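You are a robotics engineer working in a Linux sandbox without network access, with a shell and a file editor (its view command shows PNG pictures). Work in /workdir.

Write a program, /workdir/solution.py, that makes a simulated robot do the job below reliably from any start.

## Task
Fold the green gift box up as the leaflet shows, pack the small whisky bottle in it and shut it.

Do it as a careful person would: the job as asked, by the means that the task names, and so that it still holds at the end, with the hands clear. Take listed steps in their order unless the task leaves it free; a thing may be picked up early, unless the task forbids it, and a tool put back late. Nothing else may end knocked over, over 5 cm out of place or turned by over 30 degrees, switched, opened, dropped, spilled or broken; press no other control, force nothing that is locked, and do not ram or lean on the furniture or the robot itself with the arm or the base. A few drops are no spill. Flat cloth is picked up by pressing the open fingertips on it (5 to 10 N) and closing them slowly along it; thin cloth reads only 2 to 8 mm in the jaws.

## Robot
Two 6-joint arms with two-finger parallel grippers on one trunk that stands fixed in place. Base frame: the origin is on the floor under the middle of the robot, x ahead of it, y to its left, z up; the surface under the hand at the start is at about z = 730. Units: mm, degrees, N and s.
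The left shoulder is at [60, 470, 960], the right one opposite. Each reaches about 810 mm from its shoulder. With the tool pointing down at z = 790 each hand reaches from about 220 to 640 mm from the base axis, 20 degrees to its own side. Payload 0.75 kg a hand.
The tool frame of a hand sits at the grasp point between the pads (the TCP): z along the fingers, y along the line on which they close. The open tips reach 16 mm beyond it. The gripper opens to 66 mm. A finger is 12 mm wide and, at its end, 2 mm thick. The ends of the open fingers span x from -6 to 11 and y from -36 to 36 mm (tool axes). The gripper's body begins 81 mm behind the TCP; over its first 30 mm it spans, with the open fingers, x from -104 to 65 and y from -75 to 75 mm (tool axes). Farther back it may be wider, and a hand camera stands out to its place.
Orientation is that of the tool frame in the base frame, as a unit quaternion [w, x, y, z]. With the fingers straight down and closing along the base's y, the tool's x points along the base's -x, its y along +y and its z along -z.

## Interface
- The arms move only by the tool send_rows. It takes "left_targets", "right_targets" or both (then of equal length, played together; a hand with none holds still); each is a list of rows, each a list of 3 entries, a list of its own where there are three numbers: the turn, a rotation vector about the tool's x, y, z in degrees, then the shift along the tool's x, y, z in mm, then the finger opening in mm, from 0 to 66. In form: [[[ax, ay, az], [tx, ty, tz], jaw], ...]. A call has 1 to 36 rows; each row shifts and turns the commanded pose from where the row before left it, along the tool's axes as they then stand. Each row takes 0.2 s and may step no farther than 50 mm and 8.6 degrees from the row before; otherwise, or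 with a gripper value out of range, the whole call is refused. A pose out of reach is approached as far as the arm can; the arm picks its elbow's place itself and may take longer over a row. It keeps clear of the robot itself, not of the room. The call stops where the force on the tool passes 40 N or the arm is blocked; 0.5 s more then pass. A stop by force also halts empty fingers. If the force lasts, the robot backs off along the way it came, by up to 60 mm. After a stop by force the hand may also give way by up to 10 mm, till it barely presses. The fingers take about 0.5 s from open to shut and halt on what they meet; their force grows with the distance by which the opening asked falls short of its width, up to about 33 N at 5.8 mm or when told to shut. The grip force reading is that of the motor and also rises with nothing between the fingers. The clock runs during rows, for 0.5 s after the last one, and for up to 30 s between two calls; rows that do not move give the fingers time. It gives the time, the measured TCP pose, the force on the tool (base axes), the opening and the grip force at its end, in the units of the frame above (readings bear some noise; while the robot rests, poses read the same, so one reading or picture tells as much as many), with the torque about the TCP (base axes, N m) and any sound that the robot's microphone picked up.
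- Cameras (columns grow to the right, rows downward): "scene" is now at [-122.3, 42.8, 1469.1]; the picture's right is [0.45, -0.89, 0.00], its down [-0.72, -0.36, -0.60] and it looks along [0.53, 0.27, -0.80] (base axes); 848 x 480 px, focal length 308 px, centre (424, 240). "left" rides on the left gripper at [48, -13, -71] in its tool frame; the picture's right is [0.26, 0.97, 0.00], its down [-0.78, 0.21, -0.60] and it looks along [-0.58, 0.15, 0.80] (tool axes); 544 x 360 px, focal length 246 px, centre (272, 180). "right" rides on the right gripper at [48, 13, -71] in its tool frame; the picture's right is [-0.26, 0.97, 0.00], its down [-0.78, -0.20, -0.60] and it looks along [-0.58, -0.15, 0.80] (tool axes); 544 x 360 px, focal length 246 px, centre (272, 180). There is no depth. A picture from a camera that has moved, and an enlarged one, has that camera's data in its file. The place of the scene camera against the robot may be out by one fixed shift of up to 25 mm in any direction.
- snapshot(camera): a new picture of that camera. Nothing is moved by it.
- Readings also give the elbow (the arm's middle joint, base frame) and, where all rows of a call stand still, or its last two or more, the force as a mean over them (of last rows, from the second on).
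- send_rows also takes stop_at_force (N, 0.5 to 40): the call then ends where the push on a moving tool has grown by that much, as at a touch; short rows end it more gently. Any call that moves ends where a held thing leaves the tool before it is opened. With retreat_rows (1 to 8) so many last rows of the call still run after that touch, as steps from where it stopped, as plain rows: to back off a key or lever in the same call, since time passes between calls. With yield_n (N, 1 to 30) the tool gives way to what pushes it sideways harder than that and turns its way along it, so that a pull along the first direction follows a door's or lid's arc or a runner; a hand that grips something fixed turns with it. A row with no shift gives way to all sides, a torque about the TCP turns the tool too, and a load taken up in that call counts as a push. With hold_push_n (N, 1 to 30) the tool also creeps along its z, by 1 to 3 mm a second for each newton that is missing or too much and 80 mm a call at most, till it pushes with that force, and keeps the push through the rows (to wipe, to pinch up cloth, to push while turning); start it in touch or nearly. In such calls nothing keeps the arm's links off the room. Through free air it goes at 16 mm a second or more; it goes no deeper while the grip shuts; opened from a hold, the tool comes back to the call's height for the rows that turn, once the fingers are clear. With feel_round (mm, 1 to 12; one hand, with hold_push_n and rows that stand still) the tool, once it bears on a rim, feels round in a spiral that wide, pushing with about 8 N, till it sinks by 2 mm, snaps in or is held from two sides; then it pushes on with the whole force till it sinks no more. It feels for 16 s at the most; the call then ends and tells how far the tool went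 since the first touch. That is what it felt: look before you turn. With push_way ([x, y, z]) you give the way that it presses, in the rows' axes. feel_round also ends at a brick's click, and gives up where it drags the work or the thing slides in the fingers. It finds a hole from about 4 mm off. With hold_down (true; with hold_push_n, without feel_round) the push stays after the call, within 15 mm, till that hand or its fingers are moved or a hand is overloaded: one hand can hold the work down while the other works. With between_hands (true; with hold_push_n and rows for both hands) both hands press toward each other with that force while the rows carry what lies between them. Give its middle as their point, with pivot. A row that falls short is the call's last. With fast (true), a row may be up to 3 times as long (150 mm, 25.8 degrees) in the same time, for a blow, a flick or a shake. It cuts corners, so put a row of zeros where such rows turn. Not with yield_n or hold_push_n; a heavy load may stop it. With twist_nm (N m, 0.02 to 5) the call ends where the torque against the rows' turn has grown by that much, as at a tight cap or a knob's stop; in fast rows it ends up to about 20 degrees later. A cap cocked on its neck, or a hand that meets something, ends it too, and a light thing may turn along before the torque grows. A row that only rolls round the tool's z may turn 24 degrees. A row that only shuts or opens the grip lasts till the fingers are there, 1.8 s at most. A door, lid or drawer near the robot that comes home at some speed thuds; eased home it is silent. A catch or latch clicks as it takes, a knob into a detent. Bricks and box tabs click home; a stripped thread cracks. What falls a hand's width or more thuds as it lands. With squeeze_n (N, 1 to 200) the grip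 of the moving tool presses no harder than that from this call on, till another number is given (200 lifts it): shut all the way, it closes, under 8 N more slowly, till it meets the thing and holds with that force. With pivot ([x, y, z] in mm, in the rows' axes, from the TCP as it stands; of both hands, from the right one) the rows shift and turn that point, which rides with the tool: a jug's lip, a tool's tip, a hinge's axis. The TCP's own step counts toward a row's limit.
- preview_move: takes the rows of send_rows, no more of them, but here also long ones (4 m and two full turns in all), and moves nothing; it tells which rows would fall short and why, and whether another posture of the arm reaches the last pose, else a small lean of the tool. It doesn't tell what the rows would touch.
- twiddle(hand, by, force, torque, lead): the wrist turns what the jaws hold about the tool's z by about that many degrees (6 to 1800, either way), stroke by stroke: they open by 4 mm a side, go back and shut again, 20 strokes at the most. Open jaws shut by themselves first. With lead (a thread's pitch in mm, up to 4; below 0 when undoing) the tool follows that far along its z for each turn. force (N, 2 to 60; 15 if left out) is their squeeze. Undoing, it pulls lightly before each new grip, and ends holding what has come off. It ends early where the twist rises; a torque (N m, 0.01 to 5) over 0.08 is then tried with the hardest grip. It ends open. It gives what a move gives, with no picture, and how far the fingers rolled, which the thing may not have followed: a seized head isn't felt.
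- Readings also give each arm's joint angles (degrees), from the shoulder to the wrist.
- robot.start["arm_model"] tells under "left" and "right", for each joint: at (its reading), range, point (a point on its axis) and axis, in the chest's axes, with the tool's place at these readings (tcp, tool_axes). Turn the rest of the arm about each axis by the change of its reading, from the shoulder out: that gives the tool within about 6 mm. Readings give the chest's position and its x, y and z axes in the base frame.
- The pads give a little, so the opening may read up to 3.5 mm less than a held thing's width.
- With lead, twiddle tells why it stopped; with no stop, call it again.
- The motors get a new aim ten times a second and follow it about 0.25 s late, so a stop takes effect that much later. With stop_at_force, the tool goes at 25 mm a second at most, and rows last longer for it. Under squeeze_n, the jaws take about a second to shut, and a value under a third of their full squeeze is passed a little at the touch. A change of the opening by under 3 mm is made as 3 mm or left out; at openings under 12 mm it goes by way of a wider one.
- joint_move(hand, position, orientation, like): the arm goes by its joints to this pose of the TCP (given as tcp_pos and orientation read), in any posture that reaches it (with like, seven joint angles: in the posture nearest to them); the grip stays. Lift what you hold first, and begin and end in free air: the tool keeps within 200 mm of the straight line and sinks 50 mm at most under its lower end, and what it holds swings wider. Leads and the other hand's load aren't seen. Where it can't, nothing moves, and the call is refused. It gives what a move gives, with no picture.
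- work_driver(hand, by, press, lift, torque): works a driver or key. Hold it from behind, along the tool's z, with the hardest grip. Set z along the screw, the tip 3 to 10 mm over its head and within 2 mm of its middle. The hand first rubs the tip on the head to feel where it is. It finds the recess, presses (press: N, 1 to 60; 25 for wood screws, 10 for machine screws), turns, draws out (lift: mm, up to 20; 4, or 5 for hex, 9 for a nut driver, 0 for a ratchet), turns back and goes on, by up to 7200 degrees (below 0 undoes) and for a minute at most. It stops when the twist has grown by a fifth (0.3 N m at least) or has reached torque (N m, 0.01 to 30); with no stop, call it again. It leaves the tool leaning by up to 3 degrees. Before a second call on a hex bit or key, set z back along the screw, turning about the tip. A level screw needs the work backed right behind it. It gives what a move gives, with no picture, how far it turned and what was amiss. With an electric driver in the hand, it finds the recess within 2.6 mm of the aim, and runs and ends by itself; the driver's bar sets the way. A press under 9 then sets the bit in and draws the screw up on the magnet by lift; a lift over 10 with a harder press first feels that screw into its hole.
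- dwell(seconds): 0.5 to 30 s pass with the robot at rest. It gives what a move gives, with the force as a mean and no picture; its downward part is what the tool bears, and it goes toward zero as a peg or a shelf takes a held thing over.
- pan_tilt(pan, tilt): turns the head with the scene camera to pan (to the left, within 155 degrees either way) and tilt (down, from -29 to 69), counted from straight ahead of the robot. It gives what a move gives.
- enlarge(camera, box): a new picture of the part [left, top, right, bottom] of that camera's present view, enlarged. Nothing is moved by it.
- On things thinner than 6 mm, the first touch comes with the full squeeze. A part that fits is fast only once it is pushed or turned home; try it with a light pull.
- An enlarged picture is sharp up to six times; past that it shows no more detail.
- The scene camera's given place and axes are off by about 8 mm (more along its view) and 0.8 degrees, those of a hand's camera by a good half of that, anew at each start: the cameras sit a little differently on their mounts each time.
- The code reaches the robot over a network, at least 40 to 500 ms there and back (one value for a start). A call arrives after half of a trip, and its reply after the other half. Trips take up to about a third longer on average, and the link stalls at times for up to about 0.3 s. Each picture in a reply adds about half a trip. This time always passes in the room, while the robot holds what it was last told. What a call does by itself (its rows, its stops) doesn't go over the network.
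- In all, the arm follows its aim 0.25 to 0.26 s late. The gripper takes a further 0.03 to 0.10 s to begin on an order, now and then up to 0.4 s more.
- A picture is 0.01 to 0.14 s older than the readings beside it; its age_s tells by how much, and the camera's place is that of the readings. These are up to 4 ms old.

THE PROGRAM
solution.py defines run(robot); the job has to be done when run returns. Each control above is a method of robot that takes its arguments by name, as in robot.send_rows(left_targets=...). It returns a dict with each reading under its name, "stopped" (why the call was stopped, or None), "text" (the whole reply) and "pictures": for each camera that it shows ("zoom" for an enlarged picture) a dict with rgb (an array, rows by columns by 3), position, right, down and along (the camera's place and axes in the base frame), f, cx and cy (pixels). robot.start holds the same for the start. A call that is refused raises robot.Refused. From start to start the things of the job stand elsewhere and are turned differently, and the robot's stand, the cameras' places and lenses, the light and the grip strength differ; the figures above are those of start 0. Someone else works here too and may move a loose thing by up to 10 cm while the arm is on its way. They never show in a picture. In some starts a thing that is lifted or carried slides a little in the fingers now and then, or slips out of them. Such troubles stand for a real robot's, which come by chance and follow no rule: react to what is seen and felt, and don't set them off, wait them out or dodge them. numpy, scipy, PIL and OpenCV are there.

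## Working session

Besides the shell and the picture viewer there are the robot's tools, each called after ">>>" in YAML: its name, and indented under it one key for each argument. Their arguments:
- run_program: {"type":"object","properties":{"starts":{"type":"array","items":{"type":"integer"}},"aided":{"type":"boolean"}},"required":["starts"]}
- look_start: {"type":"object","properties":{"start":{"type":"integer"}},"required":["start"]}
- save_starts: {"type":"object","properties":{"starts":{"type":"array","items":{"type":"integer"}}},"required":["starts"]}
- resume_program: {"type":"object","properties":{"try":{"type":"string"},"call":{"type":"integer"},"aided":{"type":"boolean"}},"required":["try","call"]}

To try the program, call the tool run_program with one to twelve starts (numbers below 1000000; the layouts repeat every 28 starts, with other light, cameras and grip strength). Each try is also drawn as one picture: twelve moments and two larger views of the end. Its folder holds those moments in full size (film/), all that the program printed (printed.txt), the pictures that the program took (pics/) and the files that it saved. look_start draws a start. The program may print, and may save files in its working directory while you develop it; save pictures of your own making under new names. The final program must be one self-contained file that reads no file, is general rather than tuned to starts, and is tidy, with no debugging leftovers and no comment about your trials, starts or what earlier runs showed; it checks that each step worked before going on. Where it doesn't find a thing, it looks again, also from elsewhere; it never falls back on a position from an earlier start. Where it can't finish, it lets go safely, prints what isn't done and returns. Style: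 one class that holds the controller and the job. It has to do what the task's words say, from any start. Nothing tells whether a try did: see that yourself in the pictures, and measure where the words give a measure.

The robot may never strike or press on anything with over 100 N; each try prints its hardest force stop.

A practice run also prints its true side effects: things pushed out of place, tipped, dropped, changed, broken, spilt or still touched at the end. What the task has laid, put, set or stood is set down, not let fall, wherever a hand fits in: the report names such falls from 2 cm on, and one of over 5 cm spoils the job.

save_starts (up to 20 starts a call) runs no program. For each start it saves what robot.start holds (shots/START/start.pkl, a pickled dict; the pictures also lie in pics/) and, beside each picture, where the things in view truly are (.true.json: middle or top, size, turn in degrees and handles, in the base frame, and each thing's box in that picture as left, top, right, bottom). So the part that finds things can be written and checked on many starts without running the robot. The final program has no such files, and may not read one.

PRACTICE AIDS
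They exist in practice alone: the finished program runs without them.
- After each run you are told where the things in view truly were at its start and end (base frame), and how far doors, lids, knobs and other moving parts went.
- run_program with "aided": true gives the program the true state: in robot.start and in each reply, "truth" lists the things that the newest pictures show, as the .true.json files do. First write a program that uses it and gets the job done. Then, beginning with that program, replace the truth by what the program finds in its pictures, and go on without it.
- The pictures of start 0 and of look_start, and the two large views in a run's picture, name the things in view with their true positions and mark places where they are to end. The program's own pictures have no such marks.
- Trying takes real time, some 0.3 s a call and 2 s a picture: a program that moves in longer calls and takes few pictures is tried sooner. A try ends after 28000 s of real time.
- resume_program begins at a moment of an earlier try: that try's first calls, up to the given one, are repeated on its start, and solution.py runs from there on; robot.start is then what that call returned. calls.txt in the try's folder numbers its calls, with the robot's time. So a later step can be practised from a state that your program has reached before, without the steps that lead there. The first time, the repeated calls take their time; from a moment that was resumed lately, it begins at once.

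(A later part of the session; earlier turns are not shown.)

```bash
cd /workdir; python3 - <<'E'
import json,glob,pickle
for s in range(20,32):
    seen={}
    for f in sorted(glob.glob(f'/workdir/shots/{s}/pics/*.true.json')):
        for t in json.load(open(f))['things']:
            seen.setdefault(t['name'],t)
    b=seen.get('green gift box'); w=seen.get('small whisky bottle'); i=seen.get('green gift box inside')
    d=pickle.load(open(f'/workdir/shots/{s}/start.pkl','rb'))
    print(s,b and (b['centre'],b['size'],b['yaw']),i and i['size'],w and (w['centre'],w['size'],w['yaw'],w['tilt']), d['head pan, tilt'], d['pictures']['scene']['position'],d['pictures']['scene']['f'],d['pictures']['left']['f'])
E
cat > solution.py <<'E'
import numpy as np
from scipy.spatial.transform import Rotation as Rot
def quat2R(q): return Rot.from_quat([q[1],q[2],q[3],q[0]]).as_matrix()
def rows_to(p,R,p1,R1,jaw,step=45,ang=8):
    rv=Rot.from_matrix(R.T@R1).as_rotvec()
    n=int(max(1,np.ceil(np.linalg.norm(p1-p)/step),np.ceil(np.degrees(np.linalg.norm(rv))/ang)))
    rows=[];Rc=R
    for i in range(n):
        rows.append([list(np.degrees(rv/n)),list(Rc.T@((p1-p)/n)),jaw])
        Rc=Rc@Rot.from_rotvec(rv/n).as_matrix()
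    return rows
def run(robot):
    s=robot.start
    D=np.diag([-1.,1,-1])
    r=robot.send_rows(left_targets=rows_to(np.array(s['left_tcp_pos']),quat2R(s['left_orientation']),np.array([350,400,1050.]),D,66))
    print(r['text']); print(list(r['pictures']))
    r=robot.send_rows(right_targets=rows_to(np.array(s['right_tcp_pos']),quat2R(s['right_orientation']),np.array([300,-520,1000.]),D,66))
    print(r['text'])
    r=robot.pan_tilt(pan=-20,tilt=42)
    print(r['text'])
    p=r['pictures']['scene'] if 'scene' in r['pictures'] else robot.snapshot(camera='scene')['pictures']['scene']
    def proj(P):
        d=np.array(P)-p['position']; z=d@p['along']
        return np.array([p['cx']+p['f']*(d@p['right'])/z,p['cy']+p['f']*(d@p['down'])/z])
    c=proj([700,-300,860]);print(c)
    r=robot.enlarge(camera='scene',box=[int(c[0]-120),int(c[1]-70),int(c[0]+120),int(c[1]+70)])
    print(r['text'], r['pictures']['zoom']['rgb'].shape)
    for dx in(-45,45):
        for dy in (-30,30):
            robot.enlarge(camera='scene',box=[int(c[0]+dx-55),int(c[1]+dy-35),int(c[0]+dx+55),int(c[1]+dy+35)])
    r=robot.pan_tilt(pan=-15,tilt=55)
    p=robot.snapshot(camera='scene')['pictures']['scene']
    c=proj([420,-135,730]);print(c)
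    r=robot.enlarge(camera='scene',box=[int(c[0]-90),int(c[1]-65),int(c[0]+90),int(c[1]+65)])
    print(r.get('truth'))
E
```

```text
20 ([341.0, -32.0, 731.0], [161.0, 102.0, 2.0], -108.0) [122.0, 76.0] ([409.0, 181.0, 796.0], [58.0, 29.0, 132.0], 42.0, 0) [-9.6, 44.2] [-101.1  -17.9 1485.6] 316.8 246.5
21 ([348.0, -166.0, 731.0], [161.0, 102.0, 2.0], -125.0) [122.0, 76.0] ([363.0, 33.0, 796.0], [58.0, 29.0, 132.0], 7.0, 0) [-5.2, 62.8] [-127.8   -7.2 1454.8] 370.6 246.5
22 ([371.0, 53.0, 731.0], [161.0, 102.0, 2.0], 41.0) [122.0, 76.0] ([411.0, 267.0, 796.0], [58.0, 29.0, 132.0], 150.0, 0) [23.3, 61.1] [-131.3   32.7 1457.2] 367.0 246.5
23 ([386.0, -81.0, 731.0], [161.0, 102.0, 2.0], -123.0) [122.0, 76.0] ([355.0, 120.0, 796.0], [58.0, 29.0, 132.0], -29.0, 0) [15.4, 62.1] [-129.1   21.4 1455.7] 302.1 246.5
24 ([354.0, -158.0, 731.0], [161.0, 102.0, 2.0], -100.0) [122.0, 76.0] ([384.0, 145.0, 796.0], [58.0, 29.0, 132.0], 61.0, 0) [18.0, 55.5] [-119.9   28.4 1465.7] 320.3 246.5
25 ([347.0, -29.0, 731.0], [161.0, 102.0, 2.0], 175.0) [122.0, 76.0] ([361.0, 208.0, 796.0], [58.0, 29.0, 132.0], 83.0, 0) [-10.4, 49.5] [-108.2  -18.2 1475.9] 352.0 246.5
26 ([465.0, -133.0, 731.0], [161.0, 102.0, 2.0], -179.0) [122.0, 76.0] ([488.0, 171.0, 796.0], [58.0, 29.0, 132.0], 177.0, 0) [-0.8, 60.5] [-1.2350e+02 -1.2000e+00  1.4582e+03] 352.0 246.5
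27 ([431.0, -166.0, 731.0], [161.0, 102.0, 2.0], 26.0) [122.0, 76.0] ([455.0, 108.0, 796.0], [58.0, 29.0, 132.0], 71.0, 0) [19.7, 62.2] [-131.2   27.  1455.6] 331.8 246.5
28 ([355.0, -67.0, 731.0], [161.0, 102.0, 2.0], -60.0) [122.0, 76.0] ([421.0, 194.0, 796.0], [58.0, 29.0, 132.0], 76.0, 0) [24.8, 57.0] [-125.9   37.4 1463.4] 378.1 246.5
29 ([388.0, -128.0, 731.0], [161.0, 102.0, 2.0], -101.0) [122.0, 76.0] ([384.0, 184.0, 796.0], [58.0, 29.0, 132.0], 12.0, 0) [-8.7, 60.5] [-124.5  -12.7 1458. ] 298.8 246.5
30 ([421.0, -174.0, 731.0], [161.0, 102.0, 2.0], -109.0) [122.0, 76.0] ([451.0, 124.0, 796.0], [58.0, 29.0, 132.0], 140.0, 0) [-28.5, 47.1] [-115.8  -49.4 1480.2] 301.3 246.5
31 ([417.0, -8.0, 731.0], [161.0, 102.0, 2.0], 163.0) [122.0, 76.0] ([400.0, 302.0, 796.0], [58.0, 29.0, 132.0], 77.0, 0) [35.8, 51.7] [-128.1   57.  1471.9] 295.8 246.5
```

>>> run_program:
  starts: [1]
  aided: true

```text
start 1: the program ran to its end; ended at 10 s after 12 calls; force stops 0; side effects: none; picture: runs/003_start1/film.png
truly, at the start (base frame, mm): green gift box middle [388.0, -128.0, 731.0], turned -101.0 degrees; small whisky bottle middle [384.0, 184.0, 796.0], turned 12.0 degrees; green gift box inside top [392.0, -128.0, 732.0], turned -101.0 degrees; green gift box right back ear middle [437.0, -240.0, 731.0], turned to 0.0 degrees (shut 90.0, open 0.0); green gift box right lid wing middle [513.0, -242.0, 731.0], turned to 0.0 degrees (shut 90.0, open 0.0); green gift box right inner wall middle [358.0, -273.0, 731.0], turned to 0.0 degrees (shut 90.0, open 0.0); green gift box right wall top middle [363.0, -250.0, 731.0], turned to 0.0 degrees (shut 90.0, open 0.0); green gift box right outer wall middle [367.0, -228.0, 731.0], turned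 to -0.0 degrees (shut 90.0, open 0.0); green gift box back wall middle [458.0, -142.0, 731.0], turned to -0.0 degrees (shut 90.0, open 0.0); green gift box left front ear middle [339.0, -16.0, 731.0], turned to -0.0 degrees (shut 90.0, open 0.0); green gift box left inner wall middle [417.0, 17.0, 731.0], turned to 0.0 degrees (shut 90.0, open 0.0); green gift box lid middle [528.0, -156.0, 731.0], turned to -0.0 degrees (shut 90.0, open 0.0); green gift box right front ear middle [299.0, -212.0, 731.0], turned to -0.0 degrees (shut 90.0, open 0.0); green gift box left wall top middle [413.0, -5.0, 731.0], turned to 0.0 degrees (shut 90.0, open 0.0); folded red t-shirt middle [402.0, -514.0, 759.0], turned -89.0 degrees; green gift box left outer wall middle [408.0, -28.0, 731.0], turned to -0.0 degrees (shut 90.0, open 0.0)
truly, at the end (base frame, mm): green gift box middle [388.0, -128.0, 731.0], turned -101.0 degrees; small whisky bottle middle [384.0, 184.0, 796.0], turned 12.0 degrees; green gift box inside top [392.0, -128.0, 732.0], turned -101.0 degrees; folded red t-shirt middle [402.0, -514.0, 759.0], turned -89.0 degrees; folded red t-shirt middle [419.0, -509.0, 739.0], turned -91.0 degrees; end post middle [446.0, 435.0, 753.0], turned 90.0 degrees; end post middle [446.0, 355.0, 753.0], turned 90.0 degrees; brass finial middle [263.0, 380.0, 743.0], turned 90.0 degrees; brass finial middle [263.0, 450.0, 743.0], turned 90.0 degrees; green gift box right inner wall middle [358.0, -273.0, 731.0], turned to 0.0 degrees (shut 90.0, open 0.0); brass peg middle [285.0, 612.0, 746.0], turned 90.0 degrees; green gift box right wall top middle [363.0, -250.0, 731.0], turned to 0.0 degrees (shut 90.0, open 0.0); tantalus plinth middle [438.0, 640.0, 747.0], turned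 -90.0 degrees; green gift box right outer wall middle [367.0, -228.0, 731.0], turned to -0.0 degrees (shut 90.0, open 0.0); green gift box right front ear middle [299.0, -212.0, 731.0], turned to -0.0 degrees (shut 90.0, open 0.0); green gift box right back ear middle [437.0, -240.0, 731.0], turned to 0.0 degrees (shut 90.0, open 0.0)
truly, parts that move: green gift box right back ear turns from 90 (shut) to 0 (open) degrees: 0 at the start, 0 to 0 on the way, 0 at the end; green gift box right lid wing turns from 90 (shut) to 0 (open) degrees: 0 at the start, 0 to 0 on the way, 0 at the end; green gift box right inner wall turns from 90 (shut) to 0 (open) degrees: 0 at the start, 0 to 0 on the way, 0 at the end; green gift box right wall top turns from 90 (shut) to 0 (open) degrees: 0 at the start, 0 to 0 on the way, 0 at the end; green gift box right outer wall turns from 90 (shut) to 0 (open) degrees: -0 at the start, -0 to -0 on the way, -0 at the end; green gift box back wall turns from 90 (shut) to 0 (open) degrees: -0 at the start, -0 to -0 on the way, -0 at the end; green gift box left front ear turns from 90 (shut) to 0 (open) degrees: -0 at the start, -0 to -0 on the way, -0 at the end; green gift box left inner wall turns from 90 (shut) to 0 (open) degrees: 0 at the start, 0 to 0 on the way, 0 at the end
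[730.0, 732.0]}, {'name': 'small whisky bottle', 'centre': [384.0, 184.0, 796.0], 'size': [58.0, 29.0, 132.0], 'yaw': 12.0, 'tilt': 0, 'foot_top_z': [730.0, 862.0]}, {'name': 'green gift box inside', 'top': [392.0, -128.0, 732.0], 'size': [122.0, 76.0], 'yaw': -101.0}, {'name': 'folded red t-shirt', 'centre': [402.0, -514.0, 759.0], 'size': [286.0, 372.0, 20.0], 'yaw': -89.0, 'tilt': 0, 'foot_top_z': [750.0, 769.0]}, {'name': 'folded red t-shirt', 'centre': [419.0, -509.0, 739.0], 'size': [286.0, 372.0, 20.0], 'yaw': -91.0, 'tilt': 0, 'foot_top_z': [726.0, 752.0]}, {'name': 'end post', 'centre': [446.0, 435.0, 753.0], 'size': [26.0, 46.0, 211.0], 'yaw': 90.0, 'tilt': 90, 'foot_top_z': [730.0, 776.0]}, {'name': 'end post', 'centre': [446.0, 355.0, 753.0], 'size': [26.0, 46.0, 211.0], 'yaw': 90.0, 'tilt': 90, 'foot_top_z': [730.0, 776.0]}, {'name': 'brass finial', 'centre': [263.0, 380.0, 743.0], 'size': [26.0, 26.0, 26.0], 'yaw': 90.0, 'tilt': 0, 'foot_top_z': [730.0, 756.0]}, {'name': 'brass finial', 'centre': [263.0, 450.0, 743.0], 'size': [26.0, 26.0, 26.0], 'yaw': 90.0, 'tilt': 0, 'foot_top_z': [730.0, 756.0]}, {'name': 'green gift box right inner wall', 'centre': [358.0, -273.0, 731.0], 'handles': [[356.0, -285.0, 731.0]], 'moves': 'turns', 'axis': [-0.98, 0.2, 0.0], 'pivot': [362.0, -253.0, 731.0], 'now': 0.0, 'shut_open': [90.0, 0.0]}, {'name': 'brass peg', 'centre': [285.0, 612.0, 746.0], 'size': [15.0, 15.0, 88.0], 'yaw': 90.0, 'tilt': 90, 'foot_top_z': [739.0, 754.0]}, {'name': 'green gift box right wall top', 'centre': [363.0, -250.0, 731.0], 'moves': 'turns', 'axis': [-0.98, 0.2, 0.0], 'pivot': [363.0, -248.0, 731.0], 'now': 0.0, 'shut_open': [90.0, 0.0]}, {'name': 'tantalus plinth', 'centre': [438.0, 640.0, 747.0], 'size': [304.0, 95.0, 34.0], 'yaw': -90.0, 'tilt':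 0, 'foot_top_z': [730.0, 764.0]}, {'name': 'green gift box right outer wall', 'centre': [367.0, -228.0, 731.0], 'moves': 'turns', 'axis': [-0.98, 0.2, 0.0], 'pivot': [372.0, -207.0, 731.0], 'now': -0.0, 'shut_open': [90.0, 0.0]}, {'name': 'green gift box right front ear', 'centre': [299.0, -212.0, 731.0], 'handles': [[299.0, -229.0, 731.0]], 'moves': 'turns', 'axis': [-0.98, 0.2, 0.0], 'pivot': [301.0, -190.0, 731.0], 'now': -0.0, 'shut_open': [90.0, 0.0]}, {'name': 'green gift box right back ear', 'centre': [437.0, -240.0, 731.0], 'handles': [[429.0, -256.0, 731.0]], 'moves': 'turns', 'axis': [-0.98, 0.2, 0.0], 'pivot': [443.0, -219.0, 731.0], 'now': 0.0, 'shut_open': [90.0, 0.0]}]
```

```bash
cd /workdir; ls -R runs/003_start1 | head -70; cat runs/003_start1/calls.txt; head -c 2500 runs/003_start1/printed.txt
```

```text
runs/003_start1:
calls.txt
film
film.png
pics
printed.txt
solution.py

runs/003_start1/film:
00_0s.png
01_0s.png
02_6s.png
03_6s.png
04_6s.png
05_6s.png
06_6s.png
07_9s.png
08_9s.png
09_9s.png
10_10s.png
11_10s.png

runs/003_start1/pics:
000_left.json
000_left.png
000_right.json
000_right.png
000_scene.json
000_scene.png
005_scene.json
005_scene.png
006_zoom.json
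006_zoom.png
007_zoom.json
007_zoom.png
008_zoom.json
008_zoom.png
009_zoom.json
009_zoom.png
010_zoom.json
010_zoom.png
012_scene.json
012_scene.png
013_zoom.json
013_zoom.png
1 2.3 s send_rows
2 4.2 s send_rows
3 5.6 s pan_tilt
4 5.9 s snapshot
5 6.2 s enlarge
6 6.6 s enlarge
7 7.0 s enlarge
8 7.3 s enlarge
9 7.7 s enlarge
10 9.2 s pan_tilt
11 9.5 s snapshot
12 9.8 s enlarge
time: 2.3
left_tcp_pos: [350.7, 397.4, 1048.1]
left_orientation: [0.001, -0.001, 1.0, -0.005]
left_force: [5.1, -2.0, 1.7]
left_torque: [0.01, -0.08, 0.06]
left_grip_width: 66.0
left_gripper_force: 0.2
left_joint angles: [13.7, -11.4, 0.0, 104.8, 0.6, 86.3, 13.7]
left_elbow: [59.0, 469.9, 1265.8]
right_tcp_pos: [446.2, -308.5, 957.0]
right_orientation: [-0.011, -0.003, 1.0, -0.004]
right_force: [-1.7, -1.2, 0.6]
right_torque: [0.07, -0.02, 0.04]
right_grip_width: 66.0
right_gripper_force: 0.1
right_joint angles: [22.7, 14.7, 0.0, 90.5, 0.0, 76.3, 22.3]
right_elbow: [183.0, -418.1, 1235.1]
left joints allow a turn about the tool's z of: [180.0, -160.0]
chest position: [0.1, -0.0, 960.1]
chest axes: [[1.0, 0.0, 0.0], [0.0, 1.0, 0.0], [0.0, 0.0, 1.0]]
head pan, tilt: [-12.0, 55.1]
[]
time: 4.2
left_tcp_pos: [350.4, 397.2, 1048.1]
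left_orientation: [0.001, 0.0, 1.0, -0.006]
left_force: [4.5, -1.2, 1.5]
left_torque: [0.06, -0.09, 0.08]
left_grip_width: 66.0
left_gripper_force: 0.0
left_joint angles: [13.7, -11.4, 0.0, 104.9, 0.7, 86.3, 13.6]
left_elbow: [59.0, 469.9, 1265.8]
right_tcp_pos: [301.0, -520.1, 998.7]
right_orientation: [0.003, 0.003, 1.0, 0.004]
right_force: [4.3, -1.3, 1.7]
right_torque: [-0.04, -0.02, -0.04]
right_grip_width: 66.0
right_gripper_force: 0.0
right_joint angles: [-12.2, -20.3, 0.0, 122.5, 0.6, 77.5, -12.1]
right_elbow: [13.1, -460.0, 1262.0]
right joints allow a turn about the tool's z of: [180.0, -160.0]
chest position: [0.1, -0.0, 960.1]
chest axes: [[1.0, 0.0, 0.0], [0.0, 1.0, 0.0], [0.0, 0.0, 1.0]]
head pan, tilt: [-12.0, 55.1]
time: 5.6
left_tcp_pos: [350.3, 397.3, 1048.1]
left_orientation: [0.001, 0.001, 1.0, -0.006]
left_force: [4.2, -2.0, 0.7]
left_torque: [0.06, -0.11, 0.05]
left_grip_width: 66.0
left_gripper_force: 0.0
left_joint angles: [13.7, -11.4, 0.0, 104.9, 0.7, 86.3, 13.5]
left_elbow: [59.0, 469.9, 1265.8]
right_tcp_pos: [300.4, -519.9, 998.8]
right_orientation: [0.004, 0.001, 1.0, 0.006]
right_force: [5.3, 0.6, 1.6]
right_torque: [-0.07, -0.04, -0.08]
right_grip_width: 66.0
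right_gripper_force: 0.1
right_joint angles: [-12.3, -20.4, 0.0, 122.6, 0.8, 77.5, -12.4]
right_elbow: [11.9, -459.9, 1262.0]
chest position: [0.1, -0.0, 960.1]
chest axes: [[1.0, 0.0, 0.0], [0.0, 1.0, 0.0], [0.0, 0.0, 1.0]]
head pan, tilt: [-20.0, 42.0]
[413.563346  204.0280554]
3.43 times; it has an f, cx and cy of its own (480, 848, 3)
[410.20339442 230.02946652]
[{'name': 'green gift box', 'centre': [388.0, -128.0, 731.0], 'size': [161.0, 102.
```

View /workdir/runs/003_start1/pics/006_zoom.png

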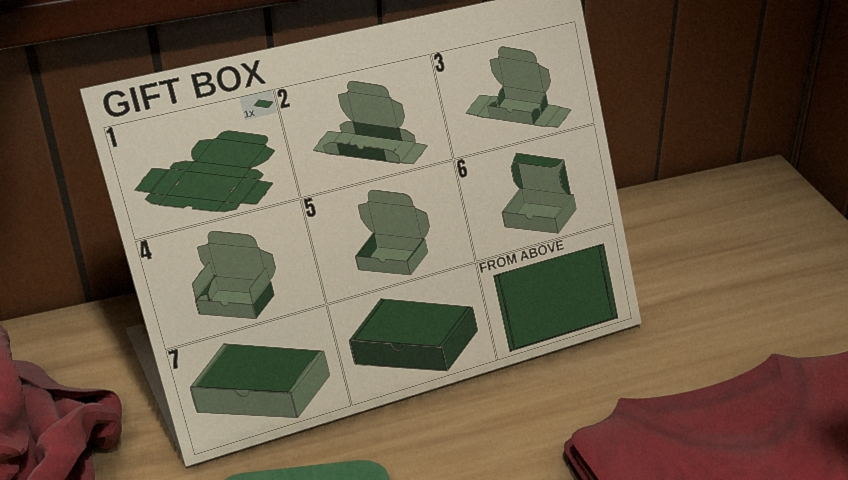

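View /workdir/runs/003_start1/pics/013_zoom.png

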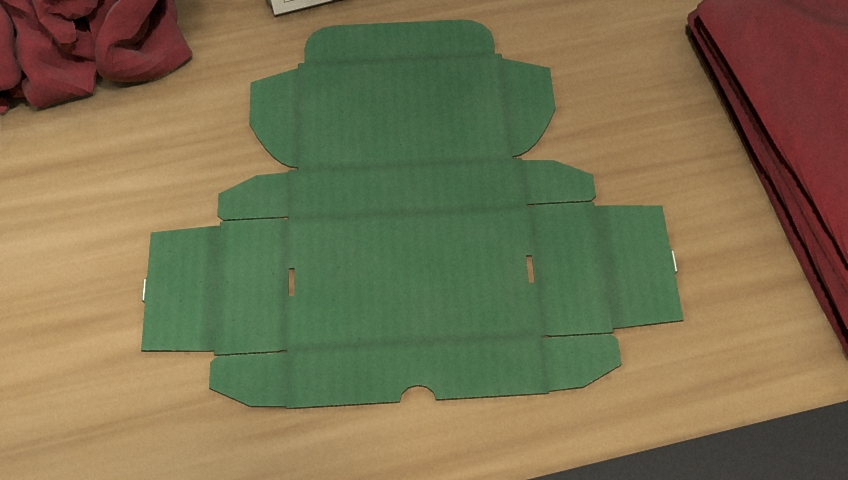

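```bash
cd /workdir; python3 -c "
from PIL import Image
ims=[Image.open(f'runs/003_start1/pics/0{s:02d}_zoom.png') for s in (7,9,8,10)]
W=Image.new('RGB',(848*2,480*2))
for i,im in enumerate(ims): W.paste(im,((i%2)*848,(i//2)*480))
W.save('/tmp/m.png')
"
```

```text
(no output)
```

View /tmp/m.png

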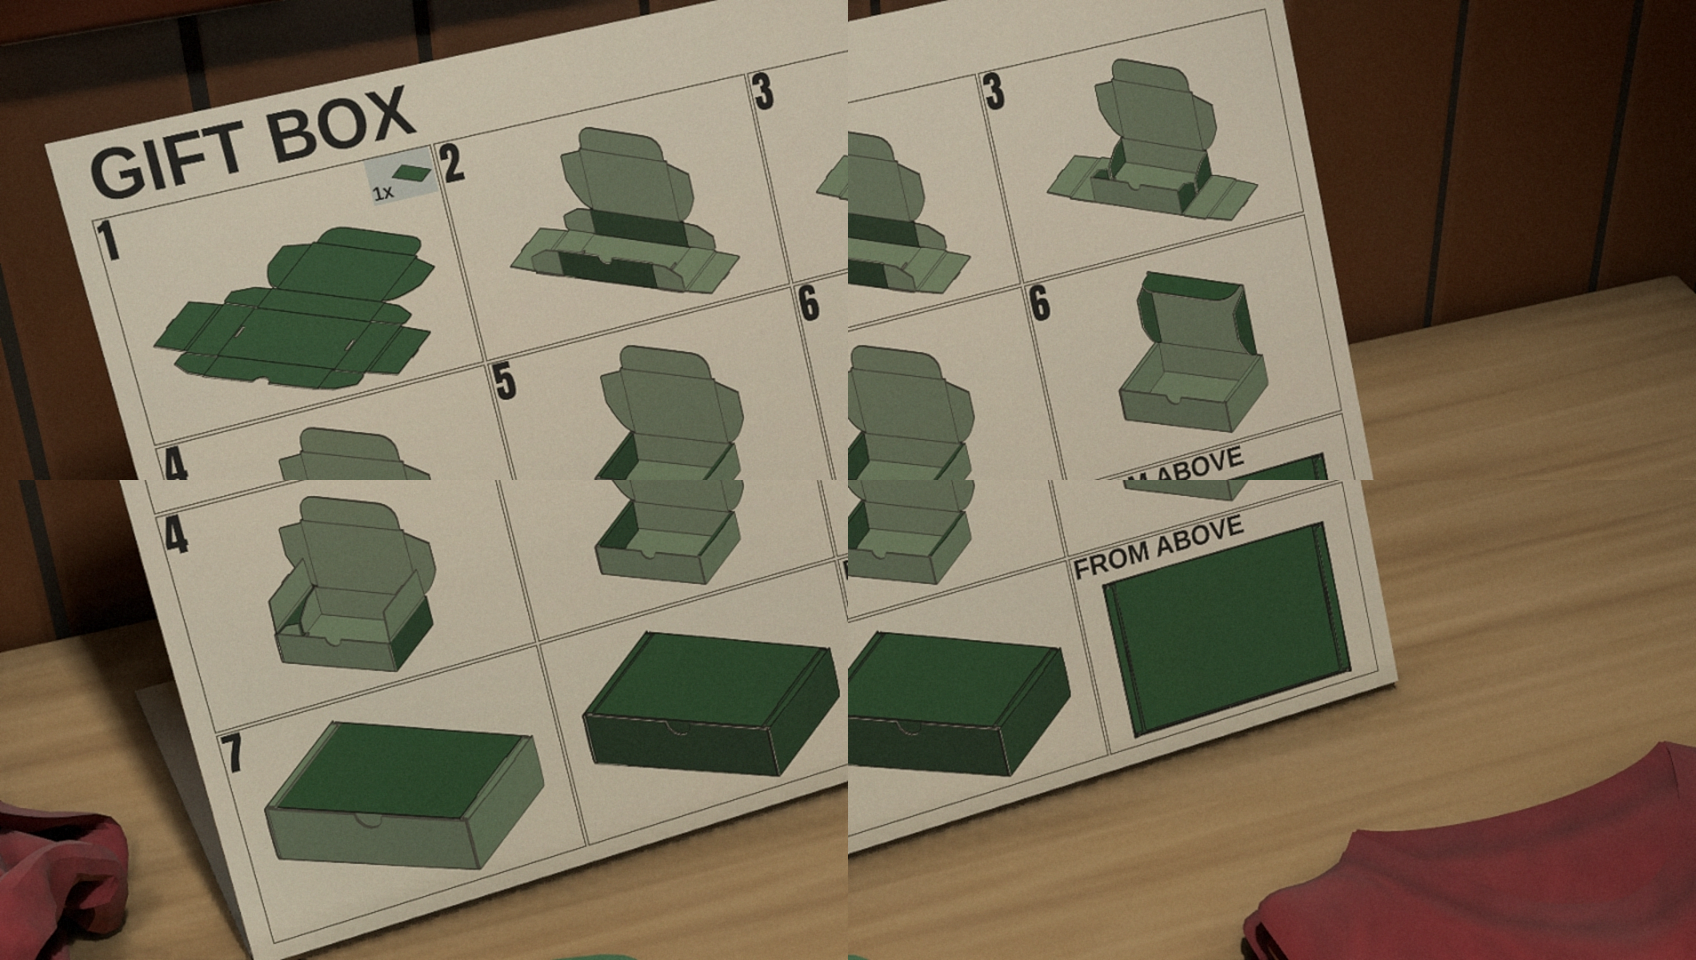

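```bash
cd /workdir; mkdir -p dev; cat > dev/lib0.py <<'E'
import numpy as np, pickle, cv2
from scipy.spatial.transform import Rotation as Rot
np.set_printoptions(precision=1,suppress=True,linewidth=200)
def quat2R(q): return Rot.from_quat([q[1],q[2],q[3],q[0]]).as_matrix()
def R2quat(R):
    q=Rot.from_matrix(R).as_quat(); return [q[3],q[0],q[1],q[2]]
def unit(v):
    v=np.asarray(v,float); return v/np.linalg.norm(v)
def frame(z,x):
    z=unit(z); x=np.asarray(x,float); x=unit(x-z*(x@z)); return np.c_[x,np.cross(z,x),z]
DOWN=np.diag([-1.,1,-1])
def proj(p,P):
    d=np.array(P,float)-p['position']; z=d@p['along']
    return np.stack([p['cx']+p['f']*(d@p['right'])/z,p['cy']+p['f']*(d@p['down'])/z],-1)
class Bot:
    def __init__(s,robot):
        s.r=robot; s.last=robot.start; s.cmd={}; s.jaw={}
        for h in('left','right'): s.cmd[h]=s.pose(h); s.jaw[h]=s.last[h+'_grip_width']
        s.scene=robot.start.get('pictures',{}).get('scene'); s.log=[]
    def pose(s,h): return np.array(s.last[h+'_tcp_pos'],float),quat2R(s.last[h+'_orientation'])
    def rows(s,h,wps,step,ang):
        p,R=s.cmd[h]; rows=[]
        for p1,R1,j in wps:
            p1=np.array(p1,float)
            rv=Rot.from_matrix(R.T@R1).as_rotvec()
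            n=int(max(1,np.ceil(np.linalg.norm(p1-p)/step),np.ceil(np.degrees(np.linalg.norm(rv))/ang)))
            for i in range(n):
                rows.append([list(np.degrees(rv/n)),list(R.T@((p1-p)/n)),float(j)])
                R=R@Rot.from_rotvec(rv/n).as_matrix()
            p=p1
        return rows,(p,R)
    def path(s,h,wps,step=40,ang=8,**kw):
        rows,end=s.rows(h,wps,step,ang)
        for i in range(0,len(rows),36):
            s.last=s.r.send_rows(**{h+'_targets':rows[i:i+36]},**kw)
            if s.last['stopped']: break
        s.cmd[h]=end; s.jaw[h]=wps[-1][2]
        if s.last['stopped']:
            print('STOP',h,s.last['stopped']); s.cmd[h]=s.pose(h)
        return s.last
    def go(s,h,p=None,R=None,jaw=None,**kw):
        return s.path(h,[(s.cmd[h][0] if p is None else p,s.cmd[h][1] if R is None else R,s.jaw[h] if jaw is None else jaw)],**kw)
    def show(s,h,tag=''):
        p,R=s.pose(h); c,Rc=s.cmd[h]
        print(tag,h,'t',s.last['time'],'pos',p,'err',p-c,'rot',np.degrees(Rot.from_matrix(R@Rc.T).as_rotvec()),'F',s.last[h+'_force'],'w',s.last[h+'_grip_width'],'gf',s.last[h+'_gripper_force'])
    def head(s,pan,tilt):
        s.r.pan_tilt(pan=pan,tilt=tilt); s.last=s.r.snapshot(camera='scene'); s.scene=s.last['pictures']['scene']
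    def zoom(s,P,w=150):
        c=proj(s.scene,P); h=w*480/848
        s.last=s.r.enlarge(camera='scene',box=[int(c[0]-w/2),int(c[1]-h/2),int(c[0]+w/2),int(c[1]+h/2)])
        return s.last['pictures']['zoom']
    def snap(s,cam):
        s.last=s.r.snapshot(camera=cam); return s.last['pictures'][cam]
    def angles(s):
        o={}
        for t in s.last.get('truth',[]):
            if 'now' in t and 'gift' in t['name']: o[t['name'][15:]]=t['now']
            elif t['name']=='green gift box': o['box']=(t['centre'],t['yaw'],t['tilt'])
        return o
E
cat > dev/e1.py <<'E'
def run(robot):
    b=Bot(robot)
    b.head(0,50)
    b.go('right',[380,-330,950],DOWN); b.show('right')
    for i in range(4):
        b.go('right'); b.show('right','zero')
    print(b.last['text'])
    b.go('left',[330,30,1000],DOWN); b.show('left')
    b.zoom([330,30,1070],260)
    # tool horizontal, seen from the side
    b.go('left',[330,30,1000],frame([0,-1,0],[0,0,-1])); b.show('left')
    print(b.last['text'])
    b.zoom([330,90,1000],260)
    b.zoom([330,50,1000],141)
    b.snap('left')
    b.go('left',jaw=0); b.show('left')
    b.zoom([330,50,1000],141)
    b.snap('left')
    b.go('left',[330,30,1000],frame([0,-1,0],[-1,0,0])); b.show('left')
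    b.zoom([330,90,1000],260)
    b.zoom([330,50,1000],141)
    b.go('left',jaw=66); b.show('left')
    b.zoom([330,50,1000],141)
    r=robot.preview_move(left_targets=b.rows('left',[([400,-100,750],DOWN,66)],1000,1000)[0]); print(r['text']); print(list(r))
E
cat dev/lib0.py dev/e1.py > solution.py; python3 -c "import mujoco" 2>&1 | tail -1; python3 -c "import numba" 2>&1 | tail -1; which gcc g++ cc; python3 -c "import matplotlib" 2>&1 | tail -1
```

```text
ModuleNotFoundError: No module named 'numba'
ModuleNotFoundError: No module named 'matplotlib'which: no gcc in (/usr/local/sbin:/usr/local/bin:/usr/sbin:/usr/bin:/sbin:/bin)
which: no g++ in (/usr/local/sbin:/usr/local/bin:/usr/sbin:/usr/bin:/sbin:/bin)
which: no cc in (/usr/local/sbin:/usr/local/bin:/usr/sbin:/usr/bin:/sbin:/bin)
```

>>> run_program:
  starts: [1]

```text
start 1: the program ran to its end; ended at 22 s after 22 calls; force stops 0; side effects: none; picture: runs/004_start1/film.png
truly, at the start (base frame, mm): green gift box middle [388.0, -128.0, 731.0], turned -101.0 degrees; small whisky bottle middle [384.0, 184.0, 796.0], turned 12.0 degrees; green gift box inside top [392.0, -128.0, 732.0], turned -101.0 degrees; green gift box right back ear middle [437.0, -240.0, 731.0], turned to 0.0 degrees (shut 90.0, open 0.0); green gift box right lid wing middle [513.0, -242.0, 731.0], turned to 0.0 degrees (shut 90.0, open 0.0); green gift box right inner wall middle [358.0, -273.0, 731.0], turned to 0.0 degrees (shut 90.0, open 0.0); green gift box right wall top middle [363.0, -250.0, 731.0], turned to 0.0 degrees (shut 90.0, open 0.0); green gift box right outer wall middle [367.0, -228.0, 731.0], turned to -0.0 degrees (shut 90.0, open 0.0); green gift box back wall middle [458.0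, -142.0, 731.0], turned to -0.0 degrees (shut 90.0, open 0.0); green gift box left front ear middle [339.0, -16.0, 731.0], turned to -0.0 degrees (shut 90.0, open 0.0); green gift box left inner wall middle [417.0, 17.0, 731.0], turned to 0.0 degrees (shut 90.0, open 0.0); green gift box lid middle [528.0, -156.0, 731.0], turned to -0.0 degrees (shut 90.0, open 0.0); green gift box right front ear middle [299.0, -212.0, 731.0], turned to -0.0 degrees (shut 90.0, open 0.0); green gift box left wall top middle [413.0, -5.0, 731.0], turned to 0.0 degrees (shut 90.0, open 0.0); folded red t-shirt middle [402.0, -514.0, 759.0], turned -89.0 degrees; green gift box left outer wall middle [408.0, -28.0, 731.0], turned to -0.0 degrees (shut 90.0, open 0.0)
truly, at the end (base frame, mm): green gift box middle [388.0, -128.0, 731.0], turned -101.0 degrees; small whisky bottle middle [384.0, 184.0, 796.0], turned 12.0 degrees; green gift box inside top [392.0, -128.0, 732.0], turned -101.0 degrees; green gift box right inner wall middle [358.0, -273.0, 731.0], turned to 0.0 degrees (shut 90.0, open 0.0); green gift box right wall top middle [363.0, -250.0, 731.0], turned to 0.0 degrees (shut 90.0, open 0.0); green gift box right outer wall middle [367.0, -228.0, 731.0], turned to -0.0 degrees (shut 90.0, open 0.0); green gift box right back ear middle [437.0, -240.0, 731.0], turned to 0.0 degrees (shut 90.0, open 0.0); green gift box right front ear middle [299.0, -212.0, 731.0], turned to -0.0 degrees (shut 90.0, open 0.0); folded red t-shirt middle [402.0, -514.0, 759.0], turned -89.0 degrees; green gift box right lid wing middle [513.0, -242.0, 731.0], turned to 0.0 degrees (shut 90.0, open 0.0); folded red t-shirt middle [419.0, -509.0, 739.0], turned -91.0 degrees; green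 gift box left front ear middle [339.0, -16.0, 731.0], turned to -0.0 degrees (shut 90.0, open 0.0); green gift box left inner wall middle [417.0, 17.0, 731.0], turned to 0.0 degrees (shut 90.0, open 0.0); green gift box left wall top middle [413.0, -5.0, 731.0], turned to 0.0 degrees (shut 90.0, open 0.0); green gift box left outer wall middle [408.0, -28.0, 731.0], turned to -0.0 degrees (shut 90.0, open 0.0); green gift box back wall middle [458.0, -142.0, 731.0], turned to -0.0 degrees (shut 90.0, open 0.0)
truly, parts that move: green gift box right back ear turns from 90 (shut) to 0 (open) degrees: 0 at the start, 0 to 0 on the way, 0 at the end; green gift box right lid wing turns from 90 (shut) to 0 (open) degrees: 0 at the start, 0 to 0 on the way, 0 at the end; green gift box right inner wall turns from 90 (shut) to 0 (open) degrees: 0 at the start, 0 to 0 on the way, 0 at the end; green gift box right wall top turns from 90 (shut) to 0 (open) degrees: 0 at the start, 0 to 0 on the way, 0 at the end; green gift box right outer wall turns from 90 (shut) to 0 (open) degrees: -0 at the start, -0 to -0 on the way, -0 at the end; green gift box back wall turns from 90 (shut) to 0 (open) degrees: -0 at the start, -0 to -0 on the way, -0 at the end; green gift box left front ear turns from 90 (shut) to 0 (open) degrees: -0 at the start, -0 to -0 on the way, -0 at the end; green gift box left inner wall turns from 90 (shut) to 0 (open) degrees: 0 at the start, 0 to 0 on the way, 0 at the end
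-0.1  0.3 -0.2] F [6.5, 3.1, 0.1] w 66.0 gf 0.0
time: 6.6
left_tcp_pos: [345.8, 71.4, 997.3]
left_orientation: [-0.007, 0.002, 1.0, 0.01]
left_force: [-1.3, 1.2, -1.5]
left_mean force: [-1.68, 1.42, -0.57]
left_torque: [-0.03, -0.07, -0.02]
left_grip_width: 66.0
left_gripper_force: 0.1
left_joint angles: [54.3, 28.5, 0.0, 61.2, 0.0, 91.7, 54.1]
left_elbow: [174.0, 310.9, 1195.1]
right_tcp_pos: [381.4, -331.2, 948.3]
right_orientation: [-0.003, 0.002, 1.0, -0.001]
right_force: [6.5, 3.1, 0.1]
right_mean force: [6.3, 1.88, 0.35]
right_torque: [0.0, 0.08, 0.03]
right_grip_width: 66.0
right_gripper_force: 0.0
right_joint angles: [23.4, 2.4, 0.0, 108.9, 0.0, 69.1, 23.6]
right_elbow: [126.2, -440.9, 1257.0]
right joints allow a turn about the tool's z of: [150.0, -190.0]
chest position: [0.1, -0.0, 960.1]
chest axes: [[1.0, 0.0, 0.0], [0.0, 1.0, 0.0], [0.0, 0.0, 1.0]]
head pan, tilt: [0.1, 50.0]
 left t 7.9 pos [ 329.9   33.5 1001.8] err [-0.1  3.5  1.8] rot [ 0.1  0.  -0.2] F [-4.5, 7.2, -1.6] w 66.0 gf 0.1
 left t 12.4 pos [ 326.9   31.2 1002.1] err [-3.1  1.2  2.1] rot [-0.1  0.3 -0.1] F [-4.1, 2.4, 0.7] w 66.0 gf 0.1
time: 12.4
left_tcp_pos: [326.9, 31.2, 1002.1]
left_orientation: [-0.499, -0.499, -0.501, 0.502]
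left_force: [-4.1, 2.4, 0.7]
left_torque: [0.03, 0.11, 0.06]
left_grip_width: 66.0
left_gripper_force: 0.1
left_joint angles: [41.8, 19.4, 0.0, 118.1, 123.4, 63.2, -145.4]
left_elbow: [175.9, 366.4, 1223.0]
right_tcp_pos: [381.4, -331.1, 948.3]
right_orientation: [-0.003, 0.002, 1.0, -0.001]
right_force: [6.3, 1.8, 0.0]
right_torque: [-0.03, 0.04, 0.03]
right_grip_width: 66.0
right_gripper_force: 0.0
right_joint angles: [23.4, 2.4, 0.0, 108.9, 0.0, 69.1, 23.6]
right_elbow: [126.2, -440.9, 1257.0]
left joints allow a turn about the tool's z of: [30.0, -320.0]
chest position: [0.1, -0.0, 960.1]
chest axes: [[1.0, 0.0, 0.0], [0.0, 1.0, 0.0], [0.0, 0.0, 1.0]]
head pan, tilt: [0.1, 50.0]
 left t 14.8 pos [ 326.2   30.4 1001.5] err [-3.8  0.4  1.5] rot [ 0.   0.  -0.5] F [-4.1, 3.0, 1.8] w 0.0 gf 25.1
 left t 18.7 pos [ 327.1   30.  1001.9] err [-2.9  0.   1.9] rot [ 0.2 -0.5 -0.3] F [-3.4, 3.3, 1.6] w 0.0 gf 26.0
 left t 21.3 pos [ 327.    30.  1001.6] err [-3.   0.   1.6] rot [ 0.2 -0.5 -0.3] F [-1.3, 1.1, -0.5] w 65.6 gf 0.0
left hand would fall short: row 1 (row 1: joint 2 at its end (1 is at the shoulder); short by 44.0 mm and 14.0 degrees; no clear posture reaches the last pose from here)
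['stopped', 'text', 'left hand would fall short', 'pictures']
```

```bash
cd /workdir; python3 -c "import mujoco; print(mujoco.__version__)"; grep -E "zero|^ right" runs/004_start1/printed.txt; ls runs/004_start1/pics/*.png; cat > dev/mont.py <<'E'
import sys
from PIL import Image, ImageDraw
def mont(files,out='/tmp/m.png',cols=2,w=848):
    ims=[Image.open(f).convert('RGB') for f in files]
    h=max(int(im.height*w/im.width) for im in ims)
    rows=(len(ims)+cols-1)//cols
    W=Image.new('RGB',(w*cols,h*rows))
    for i,im in enumerate(ims):
        im=im.resize((w,int(im.height*w/im.width)),Image.LANCZOS); ImageDraw.Draw(im).text((4,4),files[i].split('/')[-1],fill=(255,255,0))
        W.paste(im,((i%cols)*w,(i//cols)*h))
    W.save(out)
if __name__=='__main__':
    mont(sys.argv[3:],cols=int(sys.argv[1]),w=int(sys.argv[2]))
E
python3 dev/mont.py 2 848 $(ls runs/004_start1/pics/*zoom.png | head -7)
```

```text
3.10.0
 right t 2.8 pos [ 382.8 -330.3  949.2] err [ 2.8 -0.3 -0.8] rot [-0.1  0.3 -0.2] F [5.3, 2.0, 0.6] w 66.0 gf 0.0
zero right t 3.8 pos [ 381.4 -331.2  948.3] err [ 1.4 -1.2 -1.7] rot [-0.1  0.3 -0.2] F [5.5, 1.6, 0.2] w 66.0 gf 0.0
zero right t 4.7 pos [ 381.4 -331.2  948.3] err [ 1.4 -1.2 -1.7] rot [-0.1  0.3 -0.2] F [6.1, 1.9, -0.3] w 66.0 gf 0.1
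zero right t 5.7 pos [ 381.4 -331.2  948.3] err [ 1.4 -1.2 -1.7] rot [-0.1  0.3 -0.2] F [7.2, 1.4, 0.2] w 66.0 gf 0.0
zero right t 6.6 pos [ 381.4 -331.2  948.3] err [ 1.4 -1.2 -1.7] rot [-0.1  0.3 -0.2] F [6.5, 3.1, 0.1] w 66.0 gf 0.0
runs/004_start1/pics/000_left.png
runs/004_start1/pics/000_right.png
runs/004_start1/pics/000_scene.png
runs/004_start1/pics/002_scene.png
runs/004_start1/pics/010_zoom.png
runs/004_start1/pics/013_zoom.png
runs/004_start1/pics/014_zoom.png
runs/004_start1/pics/015_left.png
runs/004_start1/pics/017_zoom.png
runs/004_start1/pics/018_left.png
runs/004_start1/pics/021_zoom.png
runs/004_start1/pics/022_zoom.png
runs/004_start1/pics/024_zoom.png
```

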